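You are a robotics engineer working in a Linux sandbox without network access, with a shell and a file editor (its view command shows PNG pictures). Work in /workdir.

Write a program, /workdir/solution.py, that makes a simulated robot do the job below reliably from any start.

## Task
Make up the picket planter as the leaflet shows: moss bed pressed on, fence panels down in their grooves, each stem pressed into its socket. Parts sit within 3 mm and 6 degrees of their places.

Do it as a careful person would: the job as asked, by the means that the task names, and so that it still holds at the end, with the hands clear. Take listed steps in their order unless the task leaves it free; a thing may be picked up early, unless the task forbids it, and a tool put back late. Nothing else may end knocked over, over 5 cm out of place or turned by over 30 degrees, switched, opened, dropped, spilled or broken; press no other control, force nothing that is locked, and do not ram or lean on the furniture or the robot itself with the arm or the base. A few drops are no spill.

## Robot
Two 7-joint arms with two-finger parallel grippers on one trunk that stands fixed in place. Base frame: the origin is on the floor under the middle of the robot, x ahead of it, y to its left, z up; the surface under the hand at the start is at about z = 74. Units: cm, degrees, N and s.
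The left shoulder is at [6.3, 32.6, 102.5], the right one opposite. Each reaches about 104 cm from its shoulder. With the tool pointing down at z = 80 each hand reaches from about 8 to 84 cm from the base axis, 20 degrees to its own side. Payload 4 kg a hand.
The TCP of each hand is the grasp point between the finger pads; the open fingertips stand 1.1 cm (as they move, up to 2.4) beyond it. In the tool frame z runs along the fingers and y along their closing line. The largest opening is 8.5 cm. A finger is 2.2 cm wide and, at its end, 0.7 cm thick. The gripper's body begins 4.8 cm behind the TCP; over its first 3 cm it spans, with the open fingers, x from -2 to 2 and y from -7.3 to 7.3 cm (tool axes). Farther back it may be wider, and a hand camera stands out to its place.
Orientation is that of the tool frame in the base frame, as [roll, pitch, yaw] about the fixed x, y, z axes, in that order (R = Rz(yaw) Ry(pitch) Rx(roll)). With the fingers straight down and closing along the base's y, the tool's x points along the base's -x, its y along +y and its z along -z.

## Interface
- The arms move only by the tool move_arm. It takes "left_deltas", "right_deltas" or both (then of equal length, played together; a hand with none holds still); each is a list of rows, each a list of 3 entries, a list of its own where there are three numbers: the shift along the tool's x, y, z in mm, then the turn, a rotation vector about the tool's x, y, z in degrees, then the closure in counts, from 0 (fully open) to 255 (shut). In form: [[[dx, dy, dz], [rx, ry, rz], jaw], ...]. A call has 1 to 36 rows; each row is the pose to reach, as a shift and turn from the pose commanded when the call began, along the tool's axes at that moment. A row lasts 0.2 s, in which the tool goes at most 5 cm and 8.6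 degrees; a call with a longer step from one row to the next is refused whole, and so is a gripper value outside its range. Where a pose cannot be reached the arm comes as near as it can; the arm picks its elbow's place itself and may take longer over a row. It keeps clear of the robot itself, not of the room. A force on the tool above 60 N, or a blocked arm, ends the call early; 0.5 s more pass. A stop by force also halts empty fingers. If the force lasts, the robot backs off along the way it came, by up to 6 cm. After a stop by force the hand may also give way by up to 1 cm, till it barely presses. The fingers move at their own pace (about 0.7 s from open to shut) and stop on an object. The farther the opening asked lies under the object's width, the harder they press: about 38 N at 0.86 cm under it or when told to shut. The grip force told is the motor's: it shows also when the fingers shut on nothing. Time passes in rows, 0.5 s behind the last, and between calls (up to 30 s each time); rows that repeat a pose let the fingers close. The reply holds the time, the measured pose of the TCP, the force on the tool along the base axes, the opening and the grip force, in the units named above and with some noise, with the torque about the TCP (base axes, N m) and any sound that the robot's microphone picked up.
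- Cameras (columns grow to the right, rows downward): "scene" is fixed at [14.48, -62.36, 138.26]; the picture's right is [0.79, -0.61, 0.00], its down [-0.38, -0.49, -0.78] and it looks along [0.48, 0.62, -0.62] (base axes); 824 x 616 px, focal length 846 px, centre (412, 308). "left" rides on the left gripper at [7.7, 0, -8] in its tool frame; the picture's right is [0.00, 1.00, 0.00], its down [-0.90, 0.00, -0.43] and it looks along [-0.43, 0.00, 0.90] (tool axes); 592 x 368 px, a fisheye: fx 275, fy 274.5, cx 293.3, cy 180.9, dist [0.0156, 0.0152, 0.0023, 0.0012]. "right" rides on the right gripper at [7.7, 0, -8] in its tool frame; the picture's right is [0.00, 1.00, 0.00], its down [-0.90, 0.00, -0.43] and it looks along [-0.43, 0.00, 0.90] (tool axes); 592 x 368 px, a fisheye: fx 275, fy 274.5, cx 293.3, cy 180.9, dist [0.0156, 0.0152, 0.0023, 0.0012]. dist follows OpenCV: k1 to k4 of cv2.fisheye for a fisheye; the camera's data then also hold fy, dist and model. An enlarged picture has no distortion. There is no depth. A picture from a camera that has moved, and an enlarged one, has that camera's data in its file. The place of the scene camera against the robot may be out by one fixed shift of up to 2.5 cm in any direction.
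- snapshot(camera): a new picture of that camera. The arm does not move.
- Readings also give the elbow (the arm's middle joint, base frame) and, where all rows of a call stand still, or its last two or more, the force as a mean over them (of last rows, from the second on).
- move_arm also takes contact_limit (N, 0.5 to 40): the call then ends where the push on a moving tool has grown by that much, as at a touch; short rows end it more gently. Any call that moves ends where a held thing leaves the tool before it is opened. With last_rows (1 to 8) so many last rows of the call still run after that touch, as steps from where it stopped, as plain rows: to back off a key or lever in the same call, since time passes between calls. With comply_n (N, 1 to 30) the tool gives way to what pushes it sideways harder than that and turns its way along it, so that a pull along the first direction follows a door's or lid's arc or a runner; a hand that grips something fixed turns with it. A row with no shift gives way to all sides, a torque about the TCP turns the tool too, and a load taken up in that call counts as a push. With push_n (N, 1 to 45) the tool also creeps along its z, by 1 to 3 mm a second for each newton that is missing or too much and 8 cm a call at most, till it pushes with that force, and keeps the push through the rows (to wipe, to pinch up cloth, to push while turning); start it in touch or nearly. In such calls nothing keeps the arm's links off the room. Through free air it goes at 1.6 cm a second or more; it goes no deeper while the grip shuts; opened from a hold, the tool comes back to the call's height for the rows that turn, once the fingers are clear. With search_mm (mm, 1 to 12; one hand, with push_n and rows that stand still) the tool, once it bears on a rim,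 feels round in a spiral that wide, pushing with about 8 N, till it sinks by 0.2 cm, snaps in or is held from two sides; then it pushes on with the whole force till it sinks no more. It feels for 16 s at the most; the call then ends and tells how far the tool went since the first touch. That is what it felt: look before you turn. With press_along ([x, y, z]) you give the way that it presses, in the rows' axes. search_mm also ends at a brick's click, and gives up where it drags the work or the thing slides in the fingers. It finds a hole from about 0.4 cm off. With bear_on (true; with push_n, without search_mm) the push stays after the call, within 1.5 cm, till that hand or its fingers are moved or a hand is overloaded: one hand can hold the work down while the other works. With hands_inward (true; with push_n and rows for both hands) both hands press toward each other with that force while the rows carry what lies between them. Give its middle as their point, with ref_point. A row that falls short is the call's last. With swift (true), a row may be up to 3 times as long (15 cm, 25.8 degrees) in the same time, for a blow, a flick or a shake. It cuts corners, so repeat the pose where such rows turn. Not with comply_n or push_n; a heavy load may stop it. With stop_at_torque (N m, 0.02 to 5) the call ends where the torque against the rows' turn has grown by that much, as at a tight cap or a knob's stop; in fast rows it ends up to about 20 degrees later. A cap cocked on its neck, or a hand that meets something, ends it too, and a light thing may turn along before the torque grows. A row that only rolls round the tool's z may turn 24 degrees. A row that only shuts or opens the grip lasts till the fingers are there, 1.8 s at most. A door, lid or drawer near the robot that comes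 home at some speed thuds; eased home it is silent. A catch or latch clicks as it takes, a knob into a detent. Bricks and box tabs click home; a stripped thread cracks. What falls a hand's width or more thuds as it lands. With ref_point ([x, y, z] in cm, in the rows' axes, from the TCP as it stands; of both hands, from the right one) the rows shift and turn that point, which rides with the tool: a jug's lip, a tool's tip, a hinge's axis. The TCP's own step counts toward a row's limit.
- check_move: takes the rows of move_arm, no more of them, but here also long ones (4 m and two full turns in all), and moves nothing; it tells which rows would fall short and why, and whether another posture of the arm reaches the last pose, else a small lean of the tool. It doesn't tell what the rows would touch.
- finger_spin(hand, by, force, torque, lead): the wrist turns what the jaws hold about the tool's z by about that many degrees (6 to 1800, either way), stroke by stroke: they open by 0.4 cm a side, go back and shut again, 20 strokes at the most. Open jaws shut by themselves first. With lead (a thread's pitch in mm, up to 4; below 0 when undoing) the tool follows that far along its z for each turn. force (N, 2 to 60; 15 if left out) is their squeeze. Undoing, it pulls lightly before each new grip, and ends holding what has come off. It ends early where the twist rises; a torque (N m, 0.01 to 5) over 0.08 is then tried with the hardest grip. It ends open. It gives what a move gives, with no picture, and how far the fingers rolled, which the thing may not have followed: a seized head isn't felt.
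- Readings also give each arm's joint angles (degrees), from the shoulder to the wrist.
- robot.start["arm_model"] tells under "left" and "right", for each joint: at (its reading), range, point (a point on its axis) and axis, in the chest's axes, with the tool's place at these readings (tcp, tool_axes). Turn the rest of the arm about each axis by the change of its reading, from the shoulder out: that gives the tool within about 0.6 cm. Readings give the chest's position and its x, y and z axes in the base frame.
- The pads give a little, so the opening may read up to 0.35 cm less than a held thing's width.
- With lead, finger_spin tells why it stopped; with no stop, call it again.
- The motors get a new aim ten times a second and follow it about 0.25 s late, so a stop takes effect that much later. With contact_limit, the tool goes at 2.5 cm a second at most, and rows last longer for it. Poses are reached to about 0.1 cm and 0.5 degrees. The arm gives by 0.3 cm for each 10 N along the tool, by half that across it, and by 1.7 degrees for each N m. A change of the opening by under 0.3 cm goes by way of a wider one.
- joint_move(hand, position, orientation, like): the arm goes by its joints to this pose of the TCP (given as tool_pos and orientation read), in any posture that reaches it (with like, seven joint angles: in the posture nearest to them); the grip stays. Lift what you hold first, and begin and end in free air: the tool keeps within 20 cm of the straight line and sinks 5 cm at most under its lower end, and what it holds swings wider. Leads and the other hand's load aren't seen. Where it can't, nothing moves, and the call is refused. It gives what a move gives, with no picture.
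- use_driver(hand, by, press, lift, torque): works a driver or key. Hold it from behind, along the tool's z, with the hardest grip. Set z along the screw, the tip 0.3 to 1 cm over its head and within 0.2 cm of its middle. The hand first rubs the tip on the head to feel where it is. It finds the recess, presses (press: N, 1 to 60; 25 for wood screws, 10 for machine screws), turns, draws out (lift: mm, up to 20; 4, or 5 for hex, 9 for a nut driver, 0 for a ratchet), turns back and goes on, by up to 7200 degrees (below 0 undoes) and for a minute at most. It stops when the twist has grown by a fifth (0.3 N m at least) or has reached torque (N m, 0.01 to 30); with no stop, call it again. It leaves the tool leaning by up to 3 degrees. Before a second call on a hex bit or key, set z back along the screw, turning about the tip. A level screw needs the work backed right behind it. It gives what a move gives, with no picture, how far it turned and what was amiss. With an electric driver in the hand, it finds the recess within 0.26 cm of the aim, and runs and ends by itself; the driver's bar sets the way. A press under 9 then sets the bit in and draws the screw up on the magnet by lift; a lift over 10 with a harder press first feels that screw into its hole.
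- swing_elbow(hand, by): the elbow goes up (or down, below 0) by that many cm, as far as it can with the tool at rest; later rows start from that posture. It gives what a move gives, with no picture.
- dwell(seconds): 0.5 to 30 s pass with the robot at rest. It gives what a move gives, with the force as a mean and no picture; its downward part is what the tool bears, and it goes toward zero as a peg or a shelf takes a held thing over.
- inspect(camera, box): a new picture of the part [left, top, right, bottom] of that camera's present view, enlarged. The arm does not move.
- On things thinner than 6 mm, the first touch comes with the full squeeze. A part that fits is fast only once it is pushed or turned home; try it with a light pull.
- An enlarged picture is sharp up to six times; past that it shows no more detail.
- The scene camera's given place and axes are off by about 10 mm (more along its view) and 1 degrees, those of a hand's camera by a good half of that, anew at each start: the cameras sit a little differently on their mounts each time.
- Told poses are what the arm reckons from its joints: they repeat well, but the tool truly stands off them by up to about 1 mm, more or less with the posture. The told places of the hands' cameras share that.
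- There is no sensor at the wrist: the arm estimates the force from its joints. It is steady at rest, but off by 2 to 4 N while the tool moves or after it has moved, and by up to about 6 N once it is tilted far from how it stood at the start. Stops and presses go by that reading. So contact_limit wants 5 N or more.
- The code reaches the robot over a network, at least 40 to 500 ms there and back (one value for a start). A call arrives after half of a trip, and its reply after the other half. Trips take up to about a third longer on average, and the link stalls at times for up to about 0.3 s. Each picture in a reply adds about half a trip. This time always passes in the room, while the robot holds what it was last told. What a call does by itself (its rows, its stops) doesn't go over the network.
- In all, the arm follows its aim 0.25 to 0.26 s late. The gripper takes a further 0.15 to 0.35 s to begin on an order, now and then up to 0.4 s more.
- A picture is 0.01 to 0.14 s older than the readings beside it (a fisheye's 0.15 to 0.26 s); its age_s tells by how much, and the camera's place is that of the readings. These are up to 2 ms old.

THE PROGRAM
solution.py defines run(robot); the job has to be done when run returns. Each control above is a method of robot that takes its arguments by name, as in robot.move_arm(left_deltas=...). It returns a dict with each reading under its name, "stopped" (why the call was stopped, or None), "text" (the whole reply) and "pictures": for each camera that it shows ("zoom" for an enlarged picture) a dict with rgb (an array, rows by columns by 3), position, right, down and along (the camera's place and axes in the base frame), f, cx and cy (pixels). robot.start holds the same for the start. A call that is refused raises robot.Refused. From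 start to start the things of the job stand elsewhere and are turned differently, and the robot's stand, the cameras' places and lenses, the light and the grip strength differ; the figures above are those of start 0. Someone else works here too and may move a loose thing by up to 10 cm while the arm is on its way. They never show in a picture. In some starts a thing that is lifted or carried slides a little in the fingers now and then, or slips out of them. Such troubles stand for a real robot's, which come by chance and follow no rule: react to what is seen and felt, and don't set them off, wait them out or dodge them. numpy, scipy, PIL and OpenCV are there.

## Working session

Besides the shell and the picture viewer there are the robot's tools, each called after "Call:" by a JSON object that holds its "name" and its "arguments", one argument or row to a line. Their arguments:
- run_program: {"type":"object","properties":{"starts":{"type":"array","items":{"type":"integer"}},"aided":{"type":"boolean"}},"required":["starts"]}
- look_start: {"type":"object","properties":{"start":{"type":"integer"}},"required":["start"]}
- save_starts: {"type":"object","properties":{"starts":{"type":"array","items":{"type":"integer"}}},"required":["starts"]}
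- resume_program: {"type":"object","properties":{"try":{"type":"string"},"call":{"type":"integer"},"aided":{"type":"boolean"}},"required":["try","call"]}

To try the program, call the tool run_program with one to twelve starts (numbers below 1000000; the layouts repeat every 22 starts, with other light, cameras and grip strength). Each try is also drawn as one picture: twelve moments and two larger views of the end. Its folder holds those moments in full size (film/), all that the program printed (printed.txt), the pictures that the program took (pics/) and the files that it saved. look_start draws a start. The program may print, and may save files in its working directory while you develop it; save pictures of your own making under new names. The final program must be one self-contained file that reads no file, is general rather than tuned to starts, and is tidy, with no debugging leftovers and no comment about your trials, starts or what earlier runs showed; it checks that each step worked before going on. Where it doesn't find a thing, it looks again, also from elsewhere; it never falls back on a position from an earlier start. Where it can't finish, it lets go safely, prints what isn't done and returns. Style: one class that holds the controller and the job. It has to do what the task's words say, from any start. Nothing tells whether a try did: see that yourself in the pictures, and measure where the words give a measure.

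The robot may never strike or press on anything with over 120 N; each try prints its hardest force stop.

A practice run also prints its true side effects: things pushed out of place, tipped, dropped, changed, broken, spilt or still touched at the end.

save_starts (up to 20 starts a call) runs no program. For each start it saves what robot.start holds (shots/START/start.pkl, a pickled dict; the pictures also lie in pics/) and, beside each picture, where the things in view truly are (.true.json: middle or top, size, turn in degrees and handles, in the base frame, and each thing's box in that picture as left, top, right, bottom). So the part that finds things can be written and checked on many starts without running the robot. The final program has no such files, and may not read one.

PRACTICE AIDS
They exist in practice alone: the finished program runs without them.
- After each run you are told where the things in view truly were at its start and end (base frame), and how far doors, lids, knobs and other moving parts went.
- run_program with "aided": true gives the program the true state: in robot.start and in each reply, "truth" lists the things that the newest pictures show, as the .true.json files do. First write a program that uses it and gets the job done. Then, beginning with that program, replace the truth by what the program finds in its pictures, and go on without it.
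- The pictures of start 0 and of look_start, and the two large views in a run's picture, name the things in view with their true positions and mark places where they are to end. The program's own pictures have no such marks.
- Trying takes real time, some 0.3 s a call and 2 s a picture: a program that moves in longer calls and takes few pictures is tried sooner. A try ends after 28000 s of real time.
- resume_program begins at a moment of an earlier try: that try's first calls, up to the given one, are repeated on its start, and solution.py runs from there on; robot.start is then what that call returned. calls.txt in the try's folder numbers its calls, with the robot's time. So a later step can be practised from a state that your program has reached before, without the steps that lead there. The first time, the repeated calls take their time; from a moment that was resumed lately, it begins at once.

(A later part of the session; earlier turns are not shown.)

```bash
cd /workdir && for d in runs/035_start*; do echo "== $d"; cat $d/printed.txt; done
```

```text
== runs/035_start127
Setback: the moss bed slipped out of the fingers.
Setback: no grass tuft can be taken.
The planter is made up.
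== runs/035_start128
Setback: the right hand did not get through.
The planter is made up.
== runs/035_start129
The planter is made up.
== runs/035_start130
Setback: the moss bed did not go home.
Setback: the moss bed did not go home.
Setback: the moss bed did not go home.
Setback: the moss bed was not heard to snap in.
Setback: the long panel slipped out of the fingers.
The planter is made up.
== runs/035_start131
Setback: the grass tuft slipped out of the fingers.
Setback: the grass tuft is not where it was seen.
Setback: no grass tuft can be taken.
Setback: no grass tuft can be taken.
Setback: no grass tuft can be taken.
Setback: no grass tuft can be taken.
Setback: the grass tuft is not where it was seen.
Setback: no grass tuft can be taken.
Setback: no grass tuft can be taken.
Setback: no grass tuft can be taken.
Setback: no grass tuft can be taken.
Setback: the grass tuft is not where it was seen.
Setback: no grass tuft can be taken.
Not done: 1 x grass tuft
== runs/035_start132
The planter is made up.
== runs/035_start133
Setback: the grass tuft was missed by the fingers.
Setback: the red tulip slipped out of the fingers.
The planter is made up.
== runs/035_start134
Setback: the long panel slipped out of the fingers.
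Setback: the short panel slipped out of the fingers.
The planter is made up.
== runs/035_start135
Setback: no grass tuft can be taken.
The planter is made up.
== runs/035_start136
Setback: the red tulip slipped out of the fingers.
Setback: the red tulip slipped out of the fingers.
Setback: the red tulip was missed by the fingers.
Setback: the red tulip was not reached by the fingers.
Setback: the red tulip was missed by the fingers.
Setback: the red tulip was missed by the fingers.
The planter is made up.
== runs/035_start137
Setback: the long panel slipped out of the fingers.
Setback: the grass tuft slipped out of the fingers.
The planter is made up.
== runs/035_start138
The planter is made up.
```

View /workdir/runs/035_start131/film.png

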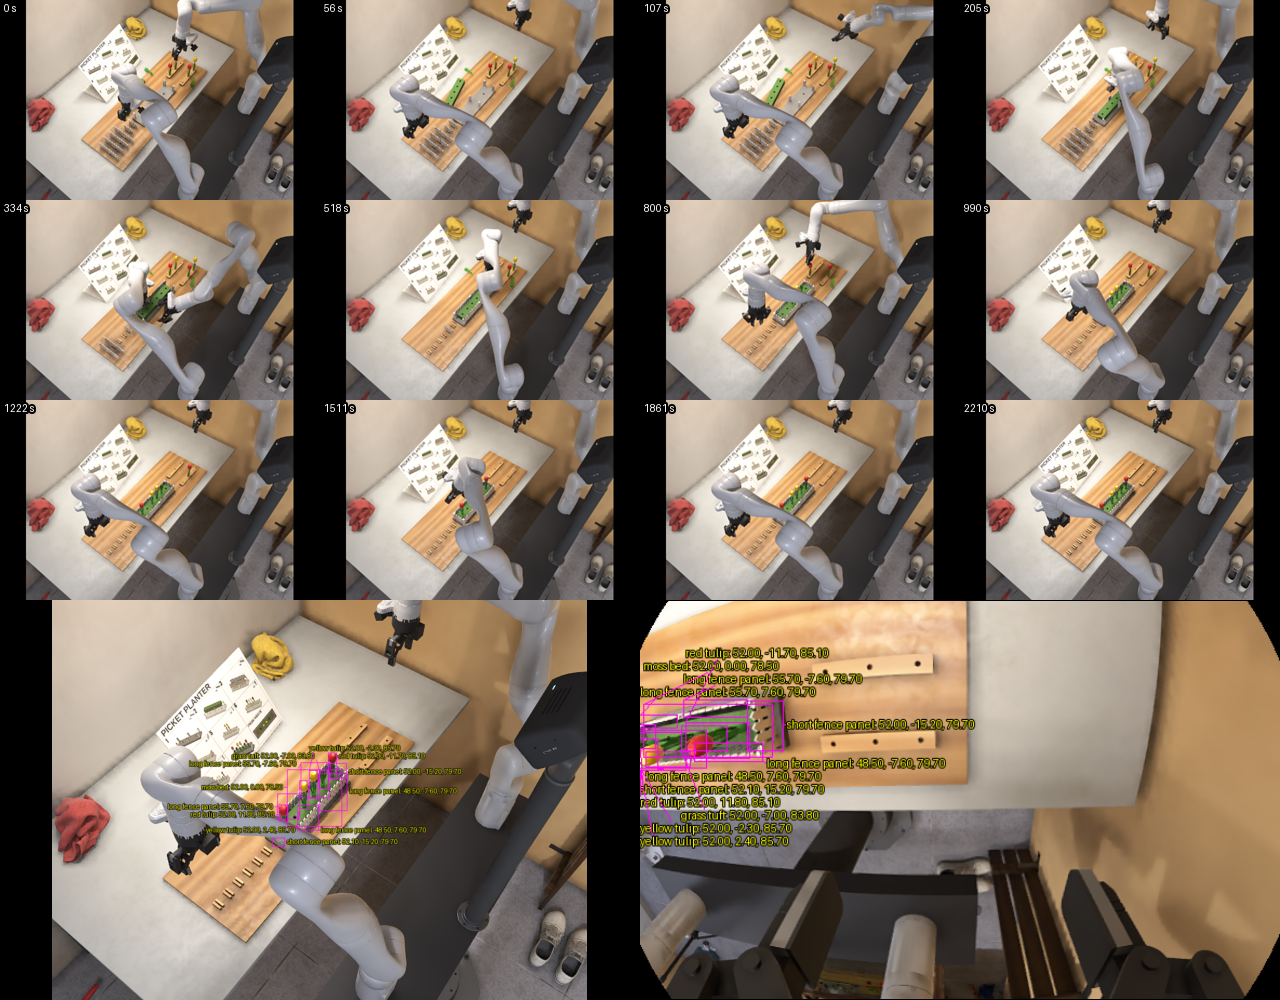

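```bash
cd /workdir && sed -n 738,1200p solution.py
```

```text
class PlanterJob:
    """Controls both arms and does the job. A step that does not work out raises RuntimeError and is tried anew."""

    def __init__(self, robot):
        self.robot, self.readings = robot, robot.start
        chest = frame(robot.start["chest position"], np.array(robot.start["chest axes"]).T)
        self.shoulder = {hand: carry(chest, (6, 33 * side, 0)) for hand, side in SIDE.items()}
        self.fisheye = {hand: as_view(robot.start["pictures"][hand]) for hand in SIDE}
        self.mount = dict.fromkeys(SIDE, CAMERA)
        self.tint = dict.fromkeys(SIDE)
        self.opening = dict.fromkeys(SIDE, WIDE)
        self.held = dict.fromkeys(SIDE)
        self.heard, self.checked = "", False
        self.setbacks, self.chance = 0, np.random.default_rng(0)
        self.base = self.board = self.leaflet = None
        self.ground = [block((15, 130), about(100), (0, TABLE + 29))]
        self.fixtures = []
        self.things, self.misses = [], []

    # ------------------------------------------------------------ what is where

    def tool(self, hand):
        axes = Rotation.from_euler("xyz", self.readings[hand + "_orientation"], degrees=True).as_matrix()
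        return frame(self.readings[hand + "_tool_pos"], axes)

    def width(self, hand):
        return self.readings[hand + "_gripper_width"]

    def load(self, hand):
        """Blocks of the hand and of what it holds, in the tool's frame."""
        thing = self.held[hand]
        return np.array([*gripper(self.width(hand)), *(thing.in_hand @ thing.model.blocks if thing else ())])

    def arm(self, hand, parked=False, empty=False):
        """Blocks of a whole arm, as it stands or as it would when parked."""
        tool, elbow = self.tool(hand), np.array(self.readings[hand + "_elbow"])
        if parked:
            tool = self.parking(hand)
            elbow = postures(hand, self.shoulder[hand], tool[None])[2][0]
        load = gripper(self.width(hand)) if empty else self.load(hand)
        return np.array([*tool @ load, limb(elbow, wrist_of(tool)), limb(self.shoulder[hand], elbow)])

    def standing(self, but=None):
        """Blocks of the things that are not in a hand."""
        return [solid for thing in self.things if thing is not but and thing.in_hand is None and not thing.lost
                for solid in thing.pose @ thing.model.blocks]

    def obstacles(self, hand, but=None, other_parked=False):
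        other_arm = grown(self.arm(OTHER[hand], other_parked), 1.5)
        return np.array([*self.ground, *self.fixtures, *self.standing(but), *other_arm])

    def placed(self, kind=None):
        return [thing for thing in self.things if thing.seat is not None and kind in (None, thing.kind)]

    def anchors(self):
        """What the planter's pose is seen by."""
        return [self.base, *self.placed(BED)]

    def loose(self, kind=None):
        return [thing for thing in self.things[1:]
                if thing.seat is None and not thing.lost and kind in (None, thing.kind)]

    def open_seats(self, kind):
        return [seat for seat in SEATS[kind] if all(apart(seat, thing.seat)[0] > 1 for thing in self.placed(kind))]

    def missing(self, kind):
        return len(self.open_seats(kind)) - len(self.loose(kind))

    def socket_under(self, thing):
        """The open seat in which the thing already stands, if it is a stem; or None."""
        near = [seat for seat in self.open_seats(thing.kind) if apart(self.base.pose @ seat, thing.pose)[0] < 0.9]
        return near[0] if near and thing.kind in STEMS and thing.pose[2, 2] > 0.97 else None

    def sunk(self, thing, poses):
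        """How deep the thing would reach into the ground or the planter in each of the poses, beyond a graze."""
        planter = [solid for other in self.anchors() if other is not thing for solid in other.pose @ other.model.blocks]
        return -gaps(poses[:, None] @ thing.model.core, np.array([*self.ground, *planter]), -0.3) - 0.3

    def put_base(self, pose):
        self.base.pose = pose
        for thing in self.placed():
            thing.pose = pose @ thing.seat

    @staticmethod
    def lose(thing, how):
        thing.lost, thing.seat = True, None
        raise RuntimeError(f"the {thing.kind} {how}")

    def whim(self, count=None):
        """Chance amounts to add to merits, so that a step that failed is tried in another way."""
        return 4 * min(self.setbacks, 3) * self.chance.standard_normal(count)

    # ------------------------------------------------------------ moving

    def take_readings(self, reply):
        self.readings = reply
        self.heard += " ".join(line for line in reply["text"].splitlines() if line.startswith("heard"))
        for hand, thing in self.held.items():
            if thing:
                thing.pose = self.tool(hand) @ thing.in_hand
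                if self.width(hand) < min(0.45 * thing.width, 0.3):
                    self.held[hand], thing.in_hand = None, None
                    self.lose(thing, "slipped out of the fingers")

    def command(self, hand, steps, **options):
        jaw = 255 if self.opening[hand] == SHUT else int(np.clip((8.55 - self.opening[hand]) / 0.0335, 0, 255))
        rows = [[(10 * step[:3, 3]).tolist(), turn_of(step).tolist(), jaw] for step in steps]
        self.take_readings(self.robot.move_arm(**{hand + "_deltas": rows}, **options))

    def move(self, hand, *stops, step=4.0, **options):
        """Go in straight lines through the poses and come to rest. False where the arm was stopped or fell short."""
        while len(stops):
            path = between([self.tool(hand), *stops], step)
            path, stops = path[:21], path[21:]
            self.command(hand, inv(self.tool(hand)) @ [*path, *[path[-1]] * 3], **options)
            distance, angle = apart(path[-1], self.tool(hand))
            if self.readings["stopped"] or distance > 1.5 or angle > 5:
                return False
        return True

    def set_fingers(self, hand, opening):
        self.opening[hand] = opening
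        self.command(hand, [np.eye(4)] * 4)

    def swing(self, hand, goal):
        """Go by the joints into the elbow-up posture that the ways are planned for."""
        like = postures(hand, self.shoulder[hand], goal[None])[0][0]
        orientation = Rotation.from_matrix(goal[:3, :3]).as_euler("xyz", degrees=True)
        self.take_readings(self.robot.joint_move(hand=hand, position=goal[:3, 3].tolist(),
                                                 orientation=orientation.tolist(), like=like.tolist()))
        self.command(hand, [np.eye(4)] * 2)

    def room_for(self, hand, poses, load, obstacles):
        """For each tool pose: the joint angles, their margin to the limits and the gap round the load and forearm."""
        angles, margin, elbows = postures(hand, self.shoulder[hand], poses)
        forearms = np.array(list(map(limb, elbows, wrist_of(poses))))
        return angles, margin, gaps(np.concatenate([poses[:, None] @ load, forearms[:, None]], 1), obstacles)

    def way_to(self, hand, goal):
        """The stops of the shortest free way to a tool pose, or None. It may be narrow only right over its ends."""
        load, obstacles, ends = self.load(hand), self.obstacles(hand), [self.tool(hand), goal]
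        stops = [shift(z=rise) @ end for rise in (0, 2, 5, 12, 22) for end in ends]
        stops += [end @ shift(z=-8) for end in ends]
        lifts = len(stops)
        stops += [shift(*12 * unit((self.shoulder[hand] - end[:3, 3])[:2]), rise) @ end
                  for rise in (4, 14) for end in ends]
        stops += [towards(end[:3, 3] + rise * Z, -Z, end[:3, 0] - 0.1 * end[:3, 2])
                  for rise in (10, 20) for end in ends]
        stops += [shift(48, SIDE[hand] * y, 108) @ turn(z=yaw) @ DOWN for y in (0, 35) for yaw in range(-120, 121, 60)]
        _, margins, room = self.room_for(hand, np.array(stops), load, obstacles)

        @cache
        def passable(a, b):
            path = np.array([stops[a], *between([stops[a], stops[b]], 2)])
            angles, margin, gap = self.room_for(hand, path, load, obstacles)
            straight = a < 2 and b < lifts and b % 2 == a
            return (gap.min() > (min(CLEAR, 0.6 * room[a], room[a]) - 0.05 if straight else CLEAR)
                    and margin.min() > min(4, margins[0] - 2) and abs(np.diff(angles, axis=0)).max() < 200)

        cost = np.array([[6 + np.dot(apart(a, b), (1, 0.2)) for a in stops] for b in stops])
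        cost[:, 2:][:, (room[2:] < CLEAR) | (margins[2:] < 4)] = np.inf
        while True:
            previous, chain = dijkstra(cost, indices=0, return_predecessors=True)[1], [1]
            if previous[1] < 0:
                return None
            while chain[0]:
                chain.insert(0, previous[chain[0]])
            barred = next((edge for edge in zip(chain, chain[1:]) if not passable(*sorted(edge))), None)
            if not barred:
                return [stops[k] for k in chain[1:]]
            cost[barred] = np.inf

    def route(self, hand, *goals, ask_room=True):
        """Go to the first of the tool poses to which there is a free way and give its number.

        The other arm makes room if need be.
        """
        for number, goal in enumerate(goals):
            stops = self.way_to(hand, goal)
            if stops:
                if not self.move(hand, *stops):
                    raise RuntimeError(f"the {hand} hand did not get through")
                return number
        if not ask_room or self.held[OTHER[hand]]:
            raise RuntimeError(f"the {hand} hand has no free way")
        self.route(OTHER[hand], self.parking(OTHER[hand], aside=True), self.parking(OTHER[hand]), ask_room=False)
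        return self.route(hand, *goals, ask_room=False)

    def parking(self, hand, aside=False):
        x, y = (38, 57) if aside else (50, 42)
        return shift(x, (self.base.pose[1, 3] if self.base else 0) + y * SIDE[hand], 110) @ DOWN

    def park(self, hand):
        if apart(self.tool(hand), self.parking(hand))[0] > 2:
            self.route(hand, self.parking(hand))

    # ------------------------------------------------------------ looking

    def look(self, hand, points=None):
        """A picture from the hand's camera, enlarged round the points if there are any."""
        tool = self.tool(hand)
        if points is None:
            picture = self.robot.snapshot(camera=hand)["pictures"][hand]
            self.tint[hand] = tint_of(picture["rgb"].astype(float))
        else:
            size = np.array(self.fisheye[hand].rgb.shape[1::-1])
            uv = pixels(self.fisheye[hand], carry(inv(tool @ self.mount[hand]), points)).clip(0, size)
            middle, half = (uv.min(0) + uv.max(0)) / 2, np.maximum(np.ptp(uv, axis=0) / 2 + 12, 45)
            window = np.r_[(middle - half).clip(0, size - 40), (middle + half).clip(40, size)]
            picture = self.robot.inspect(camera=hand, box=[int(v) for v in window])["pictures"]["zoom"]
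        lens = inv(tool @ CAMERA) @ towards(picture["position"], picture["along"], picture["right"])
        return as_view(picture, hand=hand, lens=lens, camera=tool @ self.mount[hand] @ lens, tint=self.tint[hand],
                       fingers=tool @ gripper(self.width(hand))[:7])

    def aim_camera(self, hand, points, sides, but=None, keep_out=()):
        """Bring the camera to where it sees the points freely, from near one of the given sides."""
        middle, distance = points.mean(0), max(22, 1.2 * norm(np.ptp(points, axis=0)))
        screens = np.array([*self.fixtures, *self.standing(but), *self.arm(OTHER[hand], empty=True)])
        poses, merit = [], []
        for line, farther in product(SIGHT_LINES, (0, 7)):
            eye = middle + (distance + farther) * line
            hidden, backdrop = (screened(points, end, screens).mean() for end in (eye, 2 * middle - eye))
            worth = 40 * (np.array(sides) @ line).max() - 50 * hidden - 10 * backdrop - farther / 2
            poses += list(towards(eye, -line, Z) @ FRAMINGS)
            merit += [worth + self.whim()] * len(FRAMINGS)
        poses = np.array(poses)
        margin, wrists = postures(hand, self.shoulder[hand], poses)[1], wrist_of(poses)
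        merit = (merit + np.minimum(margin, 25) / 2 - norm(wrists - wrist_of(self.parking(hand)), axis=1) / 5
                 - norm(turn_of(inv(self.tool(hand)) @ poses), axis=1) / 25)
        order = np.array([k for k in np.argsort(-merit) if margin[k] > 10][:500], int)
        room = self.room_for(hand, poses[order], self.load(hand), np.array([*self.obstacles(hand), *keep_out]))[2]
        order = order[room > 2]
        unlike = np.sort(np.unique(np.round(wrists[order] / 12), axis=0, return_index=True)[1])
        self.route(hand, *poses[order[unlike[:10]]])

    def covers(self, view, thing):
        """The blocks that may hide the thing in a view, in the camera's frame."""
        hands = [solid for hand in SIDE for solid in self.tool(hand) @ gripper(self.width(hand)) if hand != view.hand]
        others = [solid for other in self.things if other is not thing and not other.lost
                  for solid in other.pose @ other.model.blocks]
        return inv(view.camera) @ np.array([*view.fingers, *hands, *others])

    def calibrate(self, hand):
        """Find how the camera sits on the hand from where it sees the finger pads."""
        sights = []
        for opening in (SHUT, WIDE):
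            self.set_fingers(hand, opening)
            self.set_fingers(hand, opening)
            view = self.look(hand, carry(self.tool(hand), PADS[opening].points))
            sights.append((view, PADS[opening], lambda p, lens=view.lens: inv(CAMERA @ nudge(p) @ lens),
                           None, np.zeros((0, 4, 4))))
        for start in sorted(product(np.linspace(-1, 1, 6), np.linspace(-0.8, 0.8, 5), (-1, 0, 1)), key=norm):
            found, _ = fit(sights, [*start, 0, 0, 0], [0.3, 0.3, 0.5, 0.1, 0.1, 0.1], (0.4, 0.3, 0.2))
            found, shares = fit(sights, found, [0.3] * 6, (0.2, 0.1, 0.06))
            if shares.mean() > 0.92:
                self.mount[hand] = CAMERA @ nudge(found)
                return True
        return False

    def fit_thing(self, thing, views, guesses, spread):
        """Fit the thing's pose to the views, from each of the guesses: the best pose and how well each view agrees.

        The base is fitted together with the bed on it.
        """
        middle, results = middle_of(thing), []
        seen = [(view, part.model, inv(thing.pose) @ part.pose, self.covers(view, part))
                for view, part in product(views, self.anchors() if thing is self.base else [thing])]

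        def placing(view, pose):
            return lambda p: inv(view.camera) @ nudge_about(middle, p) @ pose

        for pose, first in product(guesses, ((0.4, 0.25), (1.2, 0.7, 0.4, 0.25))):
            for rough in (True, False):
                sights = [(view, model.rough if rough else model.body, placing(view, pose @ offset),
                           rough and model.cue, covers) for view, model, offset, covers in seen]
                found, shares = fit(sights, np.zeros(6), spread, first if rough else (0.25, 0.15, 0.08))
                pose = nudge_about(middle, found) @ pose
            results.append((pose, np.nan_to_num(shares).reshape(len(views), -1).mean(1)))
        poses, shares = map(np.array, zip(*results))
        moved = norm((poses @ inv(thing.pose) @ np.r_[middle, 1])[:, :3] - middle, axis=1)
        best = np.argmax(shares.mean(1) - 0.05 * moved - 0.2 * self.sunk(thing, poses) + 0.04 * poses[:, 2, 2])
        return poses[best], shares[best]

    def locate(self, thing):
        """Look at a thing from several sides and renew its pose. False where it is not made out."""
        middle, points = middle_of(thing), corners(thing.pose @ thing.model.blocks)
        hand = min(SIDE, key=lambda hand: norm(self.shoulder[hand] - middle))
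        across = np.r_[np.linalg.eigh(np.cov(points[:, :2].T))[1][:, 0], 0]
        along = np.cross(Z, across)
        sides, normal = [across, -across], Z
        if thing.kind in PANELS:
            normal = thing.pose[:3, 1] * np.sign(thing.pose[2, 1])
            sides = [unit(across * np.sign(across @ normal) + 1.5 * way * along) for way in (-1, 0, 1)]
        self.park(OTHER[hand])
        views = []
        for side in sorted(sides, key=lambda side: side @ (middle - self.tool(hand)[:3, 3])):
            self.aim_camera(hand, points, [cos(55) * side + sin(55) * Z], thing)
            views.append(self.look(hand, corners(grown(thing.pose @ thing.model.blocks, 1.5))))
        guesses = [shift(*slide * along) @ thing.pose for slide in (0, -1.4, 1.4)]
        if thing.pose[2, 2] < 0.7:
            angles = np.add.outer(range(0, 360, 90 if thing.kind == SHORT else 180), (0, -14, 14)).ravel()
            guesses = [nudge_about(middle, (0, 0, 0, *angle * normal)) @ pose for pose in guesses for angle in angles]
        free = not (thing.kind in (BASE, BED) and is_level(thing))
        spread = [1, 1, 0.5, 4, 4, 6] if free else [1, 1, 0.02, 0.002, 0.002, 6]
        if thing.lost:
            scatter = (0.7, 0.7, free, 7 * free, 7 * free, 4)
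            guesses += [nudge_about(middle, self.chance.normal(0, scatter)) @ pose for pose in (guesses * 6)[:18]]
        pose, shares = self.fit_thing(thing, views, guesses, spread)
        if thing.kind in PANELS:
            twins = pose, pose @ UPENDED
            votes = [sum(self.fit_thing(thing, [view], [twin], spread)[1][0] for view in views) + twin[2, 2] / 8
                     for twin in twins]
            pose, shares = self.fit_thing(thing, views, [twins[np.argmax(votes)]], spread)
        seen = np.sort(shares)[-2:].mean() > 0.47 and self.sunk(thing, pose[None])[0] < 0.6
        if seen:
            thing.pose = pose
        return seen

    def find_base(self):
        stances = [shift(z=TABLE + BOARD) @ turn(z=yaw) for yaw in range(-90, 90, 5)]
        for x, y in ((42, 20), (32, 26), (52, 23)):
            views = []
            for hand, side in SIDE.items():
                self.swing(hand, shift(x, side * y, 112) @ turn(y=-28) @ DOWN)
                views.append(self.look(hand))
            score, pose = scan(plan_layers(views, (52, 0), (40, 45), 0.6), KIT[BASE].paint, stances)
            if score > 0.3:
                self.base = new_thing(BASE, pose)
                return
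        raise RuntimeError("the planter base was not found")

    def survey(self, offset=(0, 0)):
        """Wide pictures from all over the work."""
        views, over = [], shift(*self.base.pose[:2, 3] + offset, TABLE + 36)
        for hand, side in SIDE.items():
            self.set_fingers(hand, WIDE)
            for x, y, tilt in SURVEY:
                with suppress(self.robot.Refused):
                    self.swing(hand, shift(x, side * y) @ over @ turn(y=-tilt) @ DOWN)
                    views.append(self.look(hand))
            self.swing(hand, self.parking(hand))
        return views

    def find_room(self, views):
        """Find the base, the board and the leaflet; the arms stay over the table."""
        centre, level = self.base.pose[:2, 3], shift(z=TABLE + BOARD)
        plans = plan_layers(views, centre, (40, 70), 0.5)
        self.base.pose = scan(plans, KIT[BASE].paint, [level @ turn(z=yaw) for yaw in range(-90, 90, 2)])[1]
        self.things = [self.base]
        wood = {"wood": filling([corners(block(about(16), about(44), (-0.1, 0)))], 0.4)}
        self.board = scan(plans, wood, [shift(*-self.base.pose[:2, 3]) @ self.base.pose])[1]
        self.ground = [block((0, 150), about(150), (0, TABLE)), self.board @ BOARD_TOP]
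        self.leaflet = find_leaflet(views, self.base.pose)
        self.fixtures = [self.leaflet @ block((-0.5, 5), about(21.7), (0, 31))]
        self.fixtures += [shift(*self.board[:2, 3]) @ block(about(80), (70 * side, 90 * side), (0, 200))
                          for side in (-1, 1)]

    def find_parts(self, views):
        """Find the parts that are not known yet, the surest of each kind first; what is found hides nothing else."""
        for kind in (BED, RED, YELLOW, TUFT, LONG, SHORT):
            model = KIT[kind]
            for _ in range(self.missing(kind)):
                hidden = [self.leaflet @ PAGE, self.base.pose @ FOOTPRINT, *grown(np.array(self.standing()), 0.2)]
                plans = plan_layers(views, self.board[:2, 3] + (3, 0), (30, 62), 0.4, hidden)
                on_board = (abs(carry(inv(self.board), plans.grid)[..., :2]) < (13, 42.5)).all(-1)
                for rest in model.rests:
                    upright = rest[2, 2] > 0.7
                    yaws = range(0, 360, 10) if not upright else [0] if model.turns is ANY_TURN else range(0, 180, 5)
                    levels = [TABLE + BOARD] if upright else [TABLE + BOARD, TABLE]
                    poses = [shift(z=z) @ turn(z=yaw) @ rest for z in levels for yaw in yaws]
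                    score, pose = scan(plans, model.paint, poses, on_board if "pale" in model.paint else 1)
                    if score > (0.15 if kind in PANELS else 0.27):
                        self.things.append(new_thing(kind, pose))
                        break

    def backing_for(self, thing, views):
        """How the views back poses of the thing. Other things of its colours don't count, nor does the pale table."""
        alike = [solid for other in self.things if other is not thing and not other.lost
                 and other.model.paint.keys() & thing.model.paint.keys() for solid in other.pose @ other.model.blocks]
        masks = [uncovered(view, [self.leaflet @ PAGE, *alike]) for view in views]
        if "pale" in thing.model.paint:
            board = grown(self.board @ BOARD_TOP[None], -0.5)
            masks = [mask * silhouette(view, board) for view, mask in zip(views, masks)]
        return backing(views, masks, thing.model)

    def search(self, thing, views):
        """The pose, in any attitude and round its last place, in which the views show most of a lost part."""
        backed, middle, count = self.backing_for(thing, views), middle_of(thing), 20000
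        points = np.array([(*corner, 1) for corner in corners(thing.model.blocks)]).T

        def merits(poses):
            tipped = norm(poses[:, 2, :2], axis=1) * (thing.kind == BED)
            return backed(poses) - 0.2 * self.sunk(thing, poses) - 0.1 * tipped

        tumbles = nudges(self.chance.normal(0, (6, 6, 0, 40, 40, 40), (count, 6)))
        seeds = shift(*middle) @ tumbles @ shift(*-middle) @ thing.pose
        seeds[:, 2, 3] += TABLE + self.chance.exponential(3, count) - (seeds[:, 2] @ points).min(1)
        seeds = np.concatenate([seeds, self.base.pose @ np.array(self.open_seats(thing.kind))])
        pose, merit = evolve(merits, seeds, (0.8, 0.8, 0.8, 8, 8, 8), self.chance)
        if pose[2, 2] < 0 and thing.model.turns is HALF_TURNS:
            pose = pose @ nudge_about(carry(inv(thing.pose), middle), (0, 0, 0, 0, 180, 0))
        on_board = towards((*pose[:2, 3], TABLE + BOARD), Z, pose[:3, 0])
        if thing.kind == BED and np.dot(apart(pose, on_board), (1, 0.1)) < 1.2:
            pose = on_board
        return [pose] if merit > 0.05 else []

    def follow_base(self, views):
        """Find the base anew, with the bed if that is on, in case it was moved."""
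        parts = [(self.backing_for(thing, views), inv(self.base.pose) @ thing.pose) for thing in self.anchors()]
        spread = np.array([1, 1, 0, 0, 0, 2])
        seeds = self.base.pose @ nudges(np.linspace(0, 6, 3000)[:, None] * self.chance.normal(0, spread, (3000, 6)))
        pose, _ = evolve(lambda poses: sum(merits(poses @ seat) for merits, seat in parts),
                         seeds, spread / 2, self.chance)
        moved = apart(pose, self.base.pose)[0] > 1.5
        self.fix_base(pose if moved else self.base.pose, needed=moved)

    def fix_base(self, guess, needed=True):
        self.put_base(shift(z=TABLE + BOARD - guess[2, 3]) @ guess)
        if not self.locate(self.base) and needed:
            raise RuntimeError("the planter base could not be made out")
        self.put_base(self.base.pose)

    def find_again(self, views):
        """Search for the parts that are lost or not seen where they were. One lost over a seat may now be in it."""
        for thing in self.loose():
            thing.lost = self.backing_for(thing, views)(thing.pose[None])[0] < 0
        for thing in self.things:
            if thing.lost and self.missing(thing.kind):
                last, seats = thing.pose, self.base.pose @ np.array(self.open_seats(thing.kind))
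                entered = [seat for seat in seats if apart(seat, last)[0] < 1.2]
                below = [seat for seat in seats if norm((seat - last)[:2, 3]) < 4]
                for thing.pose in [*entered, *self.search(thing, views), *below, last]:
                    thing.lost = not self.locate(thing)
                    if not thing.lost:
                        break
        self.find_parts(views)

    def find_holders(self, views):
        """The rack lies under the panels; a holder spans two tulips and its dark empty hole."""
        plans = plan_layers(views, self.board[:2, 3], (20, 48), 0.2)
        dark = cv2.dilate(plans.layer("dark", TABLE + BOARD + 1.6), np.ones((5, 5)))
        tulips = [thing.pose[:3, 3] for thing in self.things if thing.kind in TULIPS]
        for a, b in product(tulips, repeat=2):
            holes = [dark.flat[norm(plans.grid[..., :2] - end[:2], axis=-1).argmin()] for end in (2 * a - b, 2 * b - a)]
            if 1 < norm(a - b) < 8 and holes[0] >= holes[1]:
                self.fixtures.append(towards(a, Z, a - b) @ block(about(8.6), about(1.3), (-0.2, 1.4)))
        self.fixtures += [thing.pose @ block(about(1.9), about(1.15), (0, 1.6))
                          for thing in self.things if thing.kind in PANELS]

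    # ------------------------------------------------------------ planning

    def rate(self, hand, thing, grip, poses, rise=LIFT, slack=0.0):
        """How well the hand can take or leave the thing in each of the poses with that grip; -inf where it can't.

        With slack it may graze what stands about by that much; the less the fingers do, the better.
        """
        tools, blocks = poses @ grip.tool, gripper(grip.opening)
        obstacles = self.obstacles(hand, thing, other_parked=True)
        obstacles[len(self.ground):] = grown(obstacles[len(self.ground):], -slack)
        stations = np.stack([tools, tools @ shift(z=-BACK / 2), tools @ shift(z=-BACK), shift(z=rise / 2) @ tools,
                             shift(z=rise) @ tools], 1)
        margin = postures(hand, self.shoulder[hand], stations.reshape(-1, 4, 4))[1].reshape(-1, 5).min(1)
        able, merit = margin > 8, np.full(len(poses), -np.inf)
```

```bash
cd /workdir && sed -n 1200,1673p solution.py
```

```text
        able, merit = margin > 8, np.full(len(poses), -np.inf)
        fingers = np.array([*blocks[:4], *gripper(grip.width)[:2]])
        finger_room = np.zeros(len(poses))
        finger_room[able] = gaps(tools[able, None] @ fingers, obstacles, slack + 0.1)
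        able &= finger_room > 0.03
        if able.any():
            room = self.room_for(hand, stations[able].reshape(-1, 4, 4), blocks[4:], obstacles)[2].reshape(-1, 5).min(1)
            merit[able] = np.where(room > 0.35, np.minimum(margin[able], 25) + 8 * np.minimum(room, 1.5), -np.inf)
        return merit + 100 * (finger_room - slack)

    def missed_before(self, tools):
        """Which of the tool poses are, in direction and place, like one in which the fingers failed to get hold."""
        known = np.array(self.misses).reshape(-1, 1, 4, 4)
        return (norm((known - tools)[..., :3, 2:], axis=-2) < (0.4, 1.2)).all(-1).any(0)

    def seats_for(self, thing):
        """The poses on the base in which the thing may go next: where no loose part lies, and on the far side first."""
        seats = np.array(self.open_seats(thing.kind))
        strays = [solid for other in self.loose() if other is not thing for solid in other.pose @ other.model.blocks]
        room = gaps(self.base.pose @ seats[:, None] @ thing.model.blocks, np.array([*self.fixtures, *strays]), 0.3)
        seats = seats[room == room.max()]
        return np.concatenate([seat @ thing.model.turns for seat in seats if seat[0, 3] == seats[0, 0, 3]])

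    def rate_seats(self, hand, thing, grip, poses):
        """How well the thing, gripped in each of the poses, goes to each of its seats. Tulips keep their heading."""
        goals = self.base.pose @ self.seats_for(thing)
        turning = norm(turn_of((inv(poses)[:, None] @ goals).reshape(-1, 4, 4)), axis=1).reshape(len(poses), -1)
        merit = self.rate(hand, thing, grip, goals, HOVER) if grip.firm else -np.inf
        return merit - turning / (1 if thing.kind in TULIPS else 30)

    def clear_spots(self, thing, rests):
        """Poses in which the thing, in one of the attitudes, would be on the board and clear of all else."""
        spots = np.array([self.board @ shift(x, y) @ turn(z=yaw) @ rest for rest in rests
                          for x in range(-12, 13, 4) for y in range(-36, 37, 8) for yaw in range(0, 360, 30)])
        blocks = spots[:, None] @ thing.model.blocks
        inside = abs(corners(inv(self.board @ BOARD_TOP) @ blocks)[:, :2]).reshape(len(spots), -1).max(1) < 0.97
        return spots[inside][gaps(blocks[inside], np.array([*self.fixtures, *self.standing(thing)])) > 2]

    def rate_spots(self, thing):
        """Poses in which the thing would lie clear on the board, and how well it gets from each to a seat."""
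        spots = self.clear_spots(thing, thing.model.rests[-1:])
        setters = [SimpleNamespace(merit=self.rate_seats(hand, thing, grip, thing.pose[None]).max() - grip.cost,
                                   hand=hand, grip=grip)
                   for hand, grip in product(SIDE, thing.model.grips)]
        onward = np.full(len(spots), -np.inf)
        for way, half in product(best_of(setters, 40) if len(spots) else (), HALF_TURNS):
            if (spots[0] @ half @ way.grip.tool)[2, 2] < -0.3:
                onward = np.maximum(onward, self.rate(way.hand, thing, way.grip, spots @ half) + way.merit)
        onward -= norm(spots[:, :3, 3] - thing.pose[:3, 3], axis=1) / 8
        able = onward > -np.inf
        return np.concatenate([spots[able] @ half for half in HALF_TURNS]), np.tile(onward[able], 2)

    def plan(self, thing, slack):
        """The best ways to take the thing so that it can go to a seat, or else so that it can be gripped anew."""
        leans = (0, -9, 9) if thing.kind == BED else (0,)
        takes = np.concatenate([thing.model.turns @ nudge_about(2 * Z, (0, 0, 0, 0, lean, 0)) for lean in leans])
        direct, takers = [], []
        for hand, grip in product(SIDE, thing.model.grips):
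            take = self.rate(hand, thing, grip, thing.pose @ takes, slack=slack)
            take += self.whim() - grip.cost - 100 * abs(takes[:, 2, 0])
            take[self.missed_before(thing.pose @ takes @ grip.tool)] -= np.inf if slack else 25
            if take.max() > -np.inf:
                merit = take + self.rate_seats(hand, thing, grip, thing.pose @ takes).max(1)
                direct.append(SimpleNamespace(merit=merit.max(), hand=hand, grip=grip, take=takes[merit.argmax()]))
                takers.append(SimpleNamespace(merit=take.max(), hand=hand, grip=grip, take=takes[take.argmax()]))
        if best_of(direct) or not takers:
            return best_of(direct, 4)
        takers = best_of(takers, 16)
        if thing.kind in PANELS:
            for way in takers:
                way.merit += max((second.merit for second in second_grips(thing.model, way.grip)), default=-np.inf)
        else:
            spots, onward = self.rate_spots(thing)
            for way in takers:
                way.merit += np.max(self.rate(way.hand, thing, way.grip, spots) + onward) if len(spots) else -np.inf
        return best_of(takers, 4)

    # ------------------------------------------------------------ handling

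    def approach(self, thing, way):
        """Bring the open hand in front of the thing. False where there is no free way."""
        self.set_fingers(way.hand, way.grip.opening)
        stops = self.way_to(way.hand, thing.pose @ way.take @ way.grip.tool @ shift(z=-BACK))
        return bool(stops) and self.move(way.hand, *stops)

    def grasp(self, thing, way):
        """Grip the thing after a last look at it. If the other hand holds it, that one lets go."""
        hand, grip, take = way.hand, way.grip, way.take
        givers = [other for other in SIDE if self.held[other]]
        views = [self.look(each, corners(grown(thing.pose @ thing.model.blocks, 1))) for each in (hand, *givers)]
        spread = [0.3, 0.3, 0.3, 4, 4, 4] if givers else [0.5, 0.5, 0.001, 0.002, 0.002, 2]
        guesses = [shift(x, y) @ thing.pose for x, y in product((0, -0.5, 0.5), repeat=2)]
        pose, shares = self.fit_thing(thing, views, guesses, spread)
        if shares.max() < 0.35 or apart(pose, thing.pose)[0] > 1.3 + len(givers):
            self.lose(thing, "is not where it was seen")
        thing.pose, tool = pose, pose @ take @ grip.tool
        if self.move(hand, tool @ shift(z=-5), tool @ shift(z=-0.8), step=0.5, contact_limit=10):
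            self.move(hand, tool, step=0.2, contact_limit=8)
        if apart(self.tool(hand), tool)[0] > 0.5:
            self.misses.append(tool)
            self.withdraw(hand)
            self.lose(thing, "was not reached by the fingers")
        if grip.feel:
            self.move(hand, tool @ shift(z=grip.feel), step=0.08, contact_limit=6)
            self.move(hand, self.tool(hand) @ shift(z=fingertip(grip.opening) - fingertip(grip.width)))
        self.set_fingers(hand, SHUT)
        least = 0.6 * grip.width if grip.firm else min(0.6 * grip.width, 0.35)
        most = 1.4 * grip.width if grip.firm else grip.opening - 0.2
        if not least < self.width(hand) < most:
            self.misses.append(tool)
            self.set_fingers(hand, grip.opening)
            self.withdraw(hand)
            self.lose(thing, "was missed by the fingers")
        for giver in givers:
            self.release(giver)
        self.held[hand], thing.grip, thing.width, thing.lost = thing, grip, self.width(hand), False
        thing.in_hand = inv(self.tool(hand)) @ pose @ take
        thing.in_hand[1, 3] = inv(grip.tool)[1, 3]
        thing.pose = self.tool(hand) @ thing.in_hand

    def pick(self, thing, way):
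        """Grip the thing and lift it, unless it stands in its socket and only needs pressing home."""
        self.grasp(thing, way)
        seat = self.socket_under(thing)
        if seat is not None:
            self.press(way.hand, shift(z=(self.base.pose @ seat - thing.pose)[2, 3]) @ thing.pose, 22)
            self.leave_seated(way.hand, seat)
        elif not self.move(way.hand, shift(z=LIFT) @ self.tool(way.hand), step=1):
            raise RuntimeError(f"the {thing.kind} did not come up")

    def shove(self, thing):
        """Push a panel along by its end, till it is clear of the one it leans on. False where there is no room."""
        stroke = np.array([shift(-x) for x in np.linspace(0, 6, 4)])
        ways, others = [], np.array(self.standing(thing))
        for hand, grip, take in product(SIDE, thing.model.shoves, HALF_TURNS):
            poses = thing.pose @ take @ stroke
            if gaps(poses[None] @ thing.model.blocks, others)[0] > -0.4:
                merit = self.rate(hand, thing, grip, poses, slack=0.15).min() + self.whim()
                ways.append(SimpleNamespace(merit=merit, hand=hand, grip=grip, take=take))
        for way in best_of(ways, 4):
            self.park(OTHER[way.hand])
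            if self.approach(thing, way):
                start, end = thing.pose @ way.take @ stroke[[0, -1]] @ way.grip.tool
                if self.move(way.hand, start, step=0.5, contact_limit=10):
                    self.move(way.hand, end, step=0.3, contact_limit=10)
                    thing.pose = thing.pose @ way.take @ shift(-max(0, apart(start, self.tool(way.hand))[0] - 1))
                    self.move(way.hand, thing.pose @ way.grip.tool)
                self.withdraw(way.hand)
                return True
        return False

    def bring(self, hand, pose, rise=0.0):
        """The tool pose that has the held thing in the given pose, or above it."""
        return shift(z=rise) @ pose @ inv(self.held[hand].in_hand)

    def withdraw(self, hand):
        self.move(hand, self.tool(hand) @ shift(z=-BACK), step=1.5, contact_limit=20)

    def release(self, hand):
        thing, self.held[hand] = self.held[hand], None
        thing.in_hand = None
        self.set_fingers(hand, thing.grip.opening)
        self.withdraw(hand)

    def leave_seated(self, hand, seat):
        thing = self.held[hand]
        thing.seat, thing.pose = seat, self.base.pose @ seat
        self.release(hand)

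    def put_down(self, hand, spots):
        """Lower the held thing onto the first of the spots that can be reached, and let go."""
        spot = spots[self.route(hand, *(self.bring(hand, spot, 4) for spot in spots))]
        if self.move(hand, self.bring(hand, spot, 1), contact_limit=8):
            self.move(hand, self.bring(hand, spot, 0.05), step=0.2, contact_limit=6)
        self.release(hand)

    def lay_down(self, hand):
        """Put the held thing on the board, such that it can be taken anew in a better grip."""
        thing = self.held[hand]
        spots, onward = self.rate_spots(thing)
        self.put_down(hand, spots[ranking(self.rate(hand, thing, thing.grip, spots) + onward)] if len(spots) else ())

    def set_aside(self, hand):
        """Put the held thing on the board just as it hangs in the fingers; it is then to be looked for."""
        thing = self.held[hand]
        attitude = frame(axes=thing.pose[:3, :3])
        spots = self.clear_spots(thing, [shift(z=-corners(attitude @ thing.model.blocks)[:, 2].min()) @ attitude])
        self.put_down(hand, sorted(spots, key=lambda spot: np.dot(apart(spot, thing.pose), (1, 0.1)))[:40])
        thing.lost = True

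    def pass_on(self, hand):
        """Hold the thing up for the other hand, which takes it in a grip that is good for setting it."""
        thing, taker = self.held[hand], OTHER[hand]
        spots = shift(48, 0, 104) @ nudges(self.chance.normal(0, (0, 6, 0, 110, 110, 110), (500, 6)))

        def ease(which, grip, poses):
            own_side = SIDE[which] * (wrist_of(poses @ grip.tool) - poses[:, :3, 3])[:, 1]
            return self.rate(which, thing, grip, poses) + np.minimum(own_side, 20)

        holding, ways = ease(hand, thing.grip, spots), second_grips(thing.model, thing.grip)
        for way in ways:
            merit = holding + ease(taker, way.grip, spots @ way.take)
            way.hand, way.spot = taker, spots[merit.argmax()]
            way.merit += merit.max() + self.rate_seats(taker, thing, way.grip, thing.pose[None]).max() + self.whim()
        for way in best_of(ways, 4):
            self.park(taker)
            self.route(hand, self.bring(hand, way.spot))
            if self.approach(thing, way):
                self.grasp(thing, way)
                self.withdraw(hand)
                return
        raise RuntimeError(f"the {thing.kind} could not be handed over")

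    def measure(self, hand, seat, leeway):
        """Look at the held thing and the planter with both cameras.

        Renews how the thing sits in the hand and where the planter stands; gives the seat's pose.
        """
        thing, tool, goal = self.held[hand], self.tool(hand), self.base.pose @ seat
        points = np.vstack([corners(thing.pose @ thing.model.blocks), corners(grown(goal @ thing.model.blocks[:1], 4))])
        views = [self.look(hand, points), self.look(OTHER[hand], points)]

        def sight(view, body):
            def place(p):
                camera = view.camera if view.hand == hand else nudge_about(goal[:3, 3], p[12:]) @ view.camera
                if body is thing:
                    return inv(camera) @ tool @ nudge(p[:6]) @ thing.in_hand
                return inv(camera) @ nudge_about(goal[:3, 3], p[6:12]) @ body.pose
            return view, body.model.body, place, None, self.covers(view, body)

        part = [sight(view, thing) for view in views]
        planter = [sight(view, body) for view in views for body in self.anchors()]
        loose, arms = thing.model.play, np.array([0.15, 0.15, 0.1, 0.02, 0.02, 0.4, 0.1, 0.1, 0.1, 0.2, 0.2, 0.2])
        found, _ = fit(planter, np.zeros(18), [*loose, *arms], (0.4, 0.25, 0.12))
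        merits = backing(views, [uncovered(view, tool @ gripper(self.width(hand))[:7]) for view in views], thing.model)

        def best_from(starts):
            fits = [fit(part, [*start, *found[6:]], [*loose, *arms / 100], (0.6, 0.35, 0.2, 0.1)) for start in starts]
            backed = merits(tool @ nudges(np.array([values[:6] for values, _ in fits])) @ thing.in_hand)
            agreed = [np.nansum(shares) - 0.03 * norm(values[:6] / loose) for values, shares in fits]
            return fits[np.argmax(agreed + (1 + self.setbacks) * backed)][0]

        starts = [np.zeros(6)]
        if leeway:
            swings = nudges(np.outer(np.arange(-70, 71, 2), (0, 0, 0, 0, 1, 0)))
            slid, _ = evolve(lambda slides: merits(tool @ slides @ thing.in_hand),
                             swings, np.array(loose) / 2, self.chance)
            starts = [(x, 0, z, 0, tilt, 0) for x, z, tilt in product((0, -1.2, 1.2), (0, -0.7, 0.7), (0, -10, 10))]
            starts += [six_of(slid), *self.chance.normal(0, (1.2, 0, 1.2, 0, 18, 0), (30, 6))]
        found = best_from(starts)
        if leeway and thing.kind in PANELS:
            held = nudge(found[:6]) @ thing.in_hand
            found = best_from([six_of(held @ shift(way * PICKET_PITCH) @ inv(thing.in_hand)) for way in (0, -1, 1)])
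        found, shares = fit(part + planter, found, [*loose, *arms / 2], (0.25, 0.15, 0.1, 0.06))
        if not (np.nanmin(shares[:2], initial=1) > 0.3 and shares[1] > 0.3 and np.nanmean(shares[2:]) > 0.3):
            raise RuntimeError(f"the {thing.kind} could not be made out in the hand")
        thing.in_hand = nudge(found[:6]) @ thing.in_hand
        thing.pose, thing.grip = tool @ thing.in_hand, thing.grip._replace(tool=inv(thing.in_hand))
        self.put_base(nudge_about(goal[:3, 3], found[6:12] * (1, 1, 1, 0, 0, 1)) @ self.base.pose)
        if norm(found[3:6]) > 20:
            raise RuntimeError(f"the {thing.kind} has turned in the fingers")
        return self.base.pose @ seat

    def watch(self, hand, goal):
        """Bring the other hand to where it sees the held thing over its seat and is out of the way."""
        thing, tool = self.held[hand], self.bring(hand, goal)
        sides = [cos(35) * side * tool[:3, 1] + sin(35) * Z for side in (-1, 1)]
        swept = np.concatenate([tool @ shift(z=-back) @ gripper(thing.grip.opening) for back in (0, BACK)])
        points = thing.model.body.points
        points = points[points[:, 2] < PANEL_HEIGHT + 0.1]
        points = carry(thing.pose, points[::len(points) // 60])
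        self.aim_camera(OTHER[hand], points, sides, keep_out=grown(swept[6:], 1.5))

    def line_up(self, hand, seat):
        """Bring the held thing's foot just over its seat; gives the seat's pose."""
        thing, model = self.held[hand], self.held[hand].model
        for attempt in range(3):
            before, goal = thing.pose, self.measure(hand, seat, attempt == 0)
            miss = max(misplacement(thing.pose, shift(z=HOVER) @ goal, model), apart(before, thing.pose)[1] / 8)
            self.move(hand, self.bring(hand, goal, HOVER))
            if miss < 0.4:
                break
        for _ in range(5):
            self.move(hand, self.bring(hand, goal, model.entry), step=0.5, contact_limit=8)
            if misplacement(thing.pose, shift(z=thing.pose[2, 3] - goal[2, 3]) @ goal, model) < 0.07:
                break
        return goal

    def insert(self, hand, seat, goal):
        """Put the lined-up thing in. A panel is seen to run in both grooves; the other parts are heard to snap."""
        thing, model = self.held[hand], self.held[hand].model
        self.heard = ""
        if not model.snaps:
            self.move(hand, self.bring(hand, goal, model.entry - 1.6), step=0.15, contact_limit=6)
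            goal = self.measure(hand, seat, False)
            if misplacement(thing.pose, shift(z=model.entry - 1.6) @ goal, model) > 0.5:
                return False
        for force in (13, 22) if model.snaps else (6, 10):
            self.press(hand, goal, force)
            if "snap" in self.heard if model.snaps else thing.pose[2, 3] < goal[2, 3] + 0.2:
                return True
        all_but_home = model.snaps and misplacement(thing.pose, shift(z=0.2) @ goal, model) < 0.6
        if all_but_home:
            self.press_anew(hand, goal)
        return all_but_home

    def seat(self, hand, seats):
        """Put the held thing into one of the seats and let go of it."""
        thing = self.held[hand]
        seat = seats[self.route(hand, *(self.bring(hand, goal, HOVER) for goal in self.base.pose @ seats))]
        self.watch(hand, self.base.pose @ seat)
        for _ in range(2):
            goal = self.line_up(hand, seat)
            if self.insert(hand, seat, goal):
                self.leave_seated(hand, seat)
                return
            above = shift(z=goal[2, 3] + HOVER - thing.pose[2, 3]) @ self.tool(hand)
            self.move(hand, above, step=0.2, contact_limit=20)
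        raise RuntimeError(f"the {thing.kind} did not go home")

    def press_anew(self, hand, goal):
        """Grip a part that is all but home higher up, so that the fingertips can't be what bears, and press again.

        It is never pulled back: a stem that sticks in its socket would lift the bed.
        """
        thing, tool = self.held[hand], self.tool(hand)
        pose = thing.pose
        self.set_fingers(hand, thing.grip.opening)
        for rise in (1.5, 0.2 + max(0.1, pose[2, 3] - goal[2, 3])):
            self.move(hand, shift(z=rise) @ tool)
        thing.in_hand = inv(self.tool(hand)) @ pose
        self.set_fingers(hand, SHUT)
        self.press(hand, goal, 22)
        if "snap" not in self.heard:
            self.release(hand)
            self.lose(thing, "was not heard to snap in")

    def press(self, hand, goal, force):
        """Push the held thing down to its seat, till it resists by that force, and ease off."""
        model, idle = self.held[hand].model, self.readings[hand + "_contact_force"][2]
        rise = min(0.6, self.held[hand].pose[2, 3] - goal[2, 3])
        if self.move(hand, self.bring(hand, goal, rise), step=0.25, contact_limit=force):
            beyond = 0.05 * force if model.snaps else 0.1
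            self.move(hand, self.bring(hand, goal, -beyond), step=0.07, contact_limit=force)
        surplus = self.readings[hand + "_contact_force"][2] - idle - 3
        if surplus > 0:
            self.move(hand, shift(z=0.03 * surplus) @ self.tool(hand))

    # ------------------------------------------------------------ the steps

    def prepare(self):
        for hand in SIDE:
            self.swing(hand, self.parking(hand))
        self.find_base()
        for hand in SIDE:
            self.swing(hand, self.parking(hand))
            if not self.calibrate(hand):
                raise RuntimeError(f"the {hand} camera could not be calibrated")
        views = self.survey()
        self.find_room(views)
        self.find_parts(views)
        self.find_holders(views)
        self.fix_base(self.base.pose)

    def fetch(self, kind):
        """Pick up a loose part of that kind: first one that has fallen, else the nearest to the planter.

        A panel that can't be gripped is pushed clear instead. False where nothing can be done.
        """
        loose = sorted(self.loose(kind),
                       key=lambda thing: 30 * is_level(thing) + apart(thing.pose, self.base.pose)[0] + self.whim())
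        for slack, thing in product((0, 0.25, 0.5), loose):
            if not (slack or is_level(thing) or self.locate(thing)):
                self.lose(thing, "is not where it was seen")
            for way in self.plan(thing, slack):
                self.park(OTHER[way.hand])
                if self.approach(thing, way):
                    self.pick(thing, way)
                    return True
        return any(self.shove(thing) for thing in loose if kind in PANELS and not is_level(thing))

    def deliver(self, hand):
        """Set the held part or, where its grip will not do for that, see to a better one."""
        thing = self.held[hand]
        seats = self.seats_for(thing)[ranking(self.rate_seats(hand, thing, thing.grip, thing.pose[None])[0])]
        if len(seats):
            self.seat(hand, seats)
        elif thing.kind in PANELS:
            self.pass_on(hand)
        else:
            self.lay_down(hand)

    def inspect_planter(self):
        """Look at both halves of the planter and see that panels and stems are in their seats."""
        for hand, side in SIDE.items():
            self.park(OTHER[hand])
            parts = [thing for thing in self.placed() if thing.kind != BED and side * thing.seat[1, 3] > 0]
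            points = np.vstack([corners(thing.pose @ thing.model.blocks) for thing in parts])
            views = []
            for way in (-1, 1):
                self.aim_camera(hand, points, [unit(np.array([way, 0.6 * side, 0.8]))])
                views.append(self.look(hand, points))
            for thing in parts:
                pose, shares = self.fit_thing(thing, views, [thing.pose], [0.3, 0.3, 0.3, 2, 2, 2])
                if shares.max() < 0.35 or apart(pose, thing.pose)[0] > 1:
                    self.lose(thing, "is not in its seat")
        self.checked = True

    def advance(self):
        """Add a part, in the leaflet's order, or at last inspect the planter.

        Where a part stays out of reach, the others of its stage go first; they may be what hems it in.
        """
        kinds = [kind for kind in SEATS if self.open_seats(kind)]
        if not kinds:
            self.inspect_planter()
        elif not any(self.held.values()):
            due = [kind for kind in kinds if STAGE[kind] == STAGE[kinds[0]]] if self.setbacks > 1 else kinds[:1]
            if not any(self.fetch(kind) for kind in due):
                self.misses.clear()
                raise RuntimeError(f"no {kinds[0]} can be taken")
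        for hand in [hand for hand in SIDE if self.held[hand]]:
            self.deliver(hand)

    def retreat(self, hand):
        """Park the hand in the planned posture; where no way is found, it goes up as far as the other arm allows."""
        try:
            self.park(hand)
        except RuntimeError:
            rises = np.linspace(0, max(0, TABLE + 28 - self.tool(hand)[2, 3]), 12)
            stops = np.array([shift(z=rise) @ self.tool(hand) for rise in rises])
            free = self.room_for(hand, stops[1:], self.load(hand), self.arm(OTHER[hand]))[2] > CLEAR
            self.move(hand, stops[np.argmin([*free, False])], contact_limit=20)
        self.swing(hand, self.parking(hand))

    def clear_work(self, let_go):
        for hand in SIDE:
            self.retreat(hand)
        for hand in SIDE:
            if let_go and self.held[hand]:
                self.set_aside(hand)
                self.retreat(hand)

    def recover(self):
        """Clear the work and, unless a part stays in hand, look for everything anew and from other places."""
        self.clear_work(let_go=self.setbacks % 3 == 0)
        if self.board is not None and not any(self.held.values()):
            views = self.survey((3 * cos(130 * self.setbacks), 5 * sin(130 * self.setbacks)))
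            self.find_again(views)
            self.follow_base(views)

    def persist(self, step, *arguments):
        """Try a step till it works out; False if it never does."""
        for self.setbacks in range(TRIES):
            try:
                if self.setbacks:
                    self.recover()
                step(*arguments)
                return True
            except (RuntimeError, ValueError, self.robot.Refused) as trouble:
                print(f"Setback: {trouble}.")
        return False

    def run(self):
        going = self.persist(self.prepare)
        for _ in range(MOST_STEPS):
            going = going and not self.checked and self.persist(self.advance)
        self.persist(self.clear_work, True)
        missing = [f"{len(self.open_seats(kind))} x {kind}" for kind in SEATS if self.open_seats(kind)]
        print("The planter is made up." if self.checked else "Not done: " + ", ".join(missing or ["the last check"]))


def run(robot):
    PlanterJob(robot).run()
```

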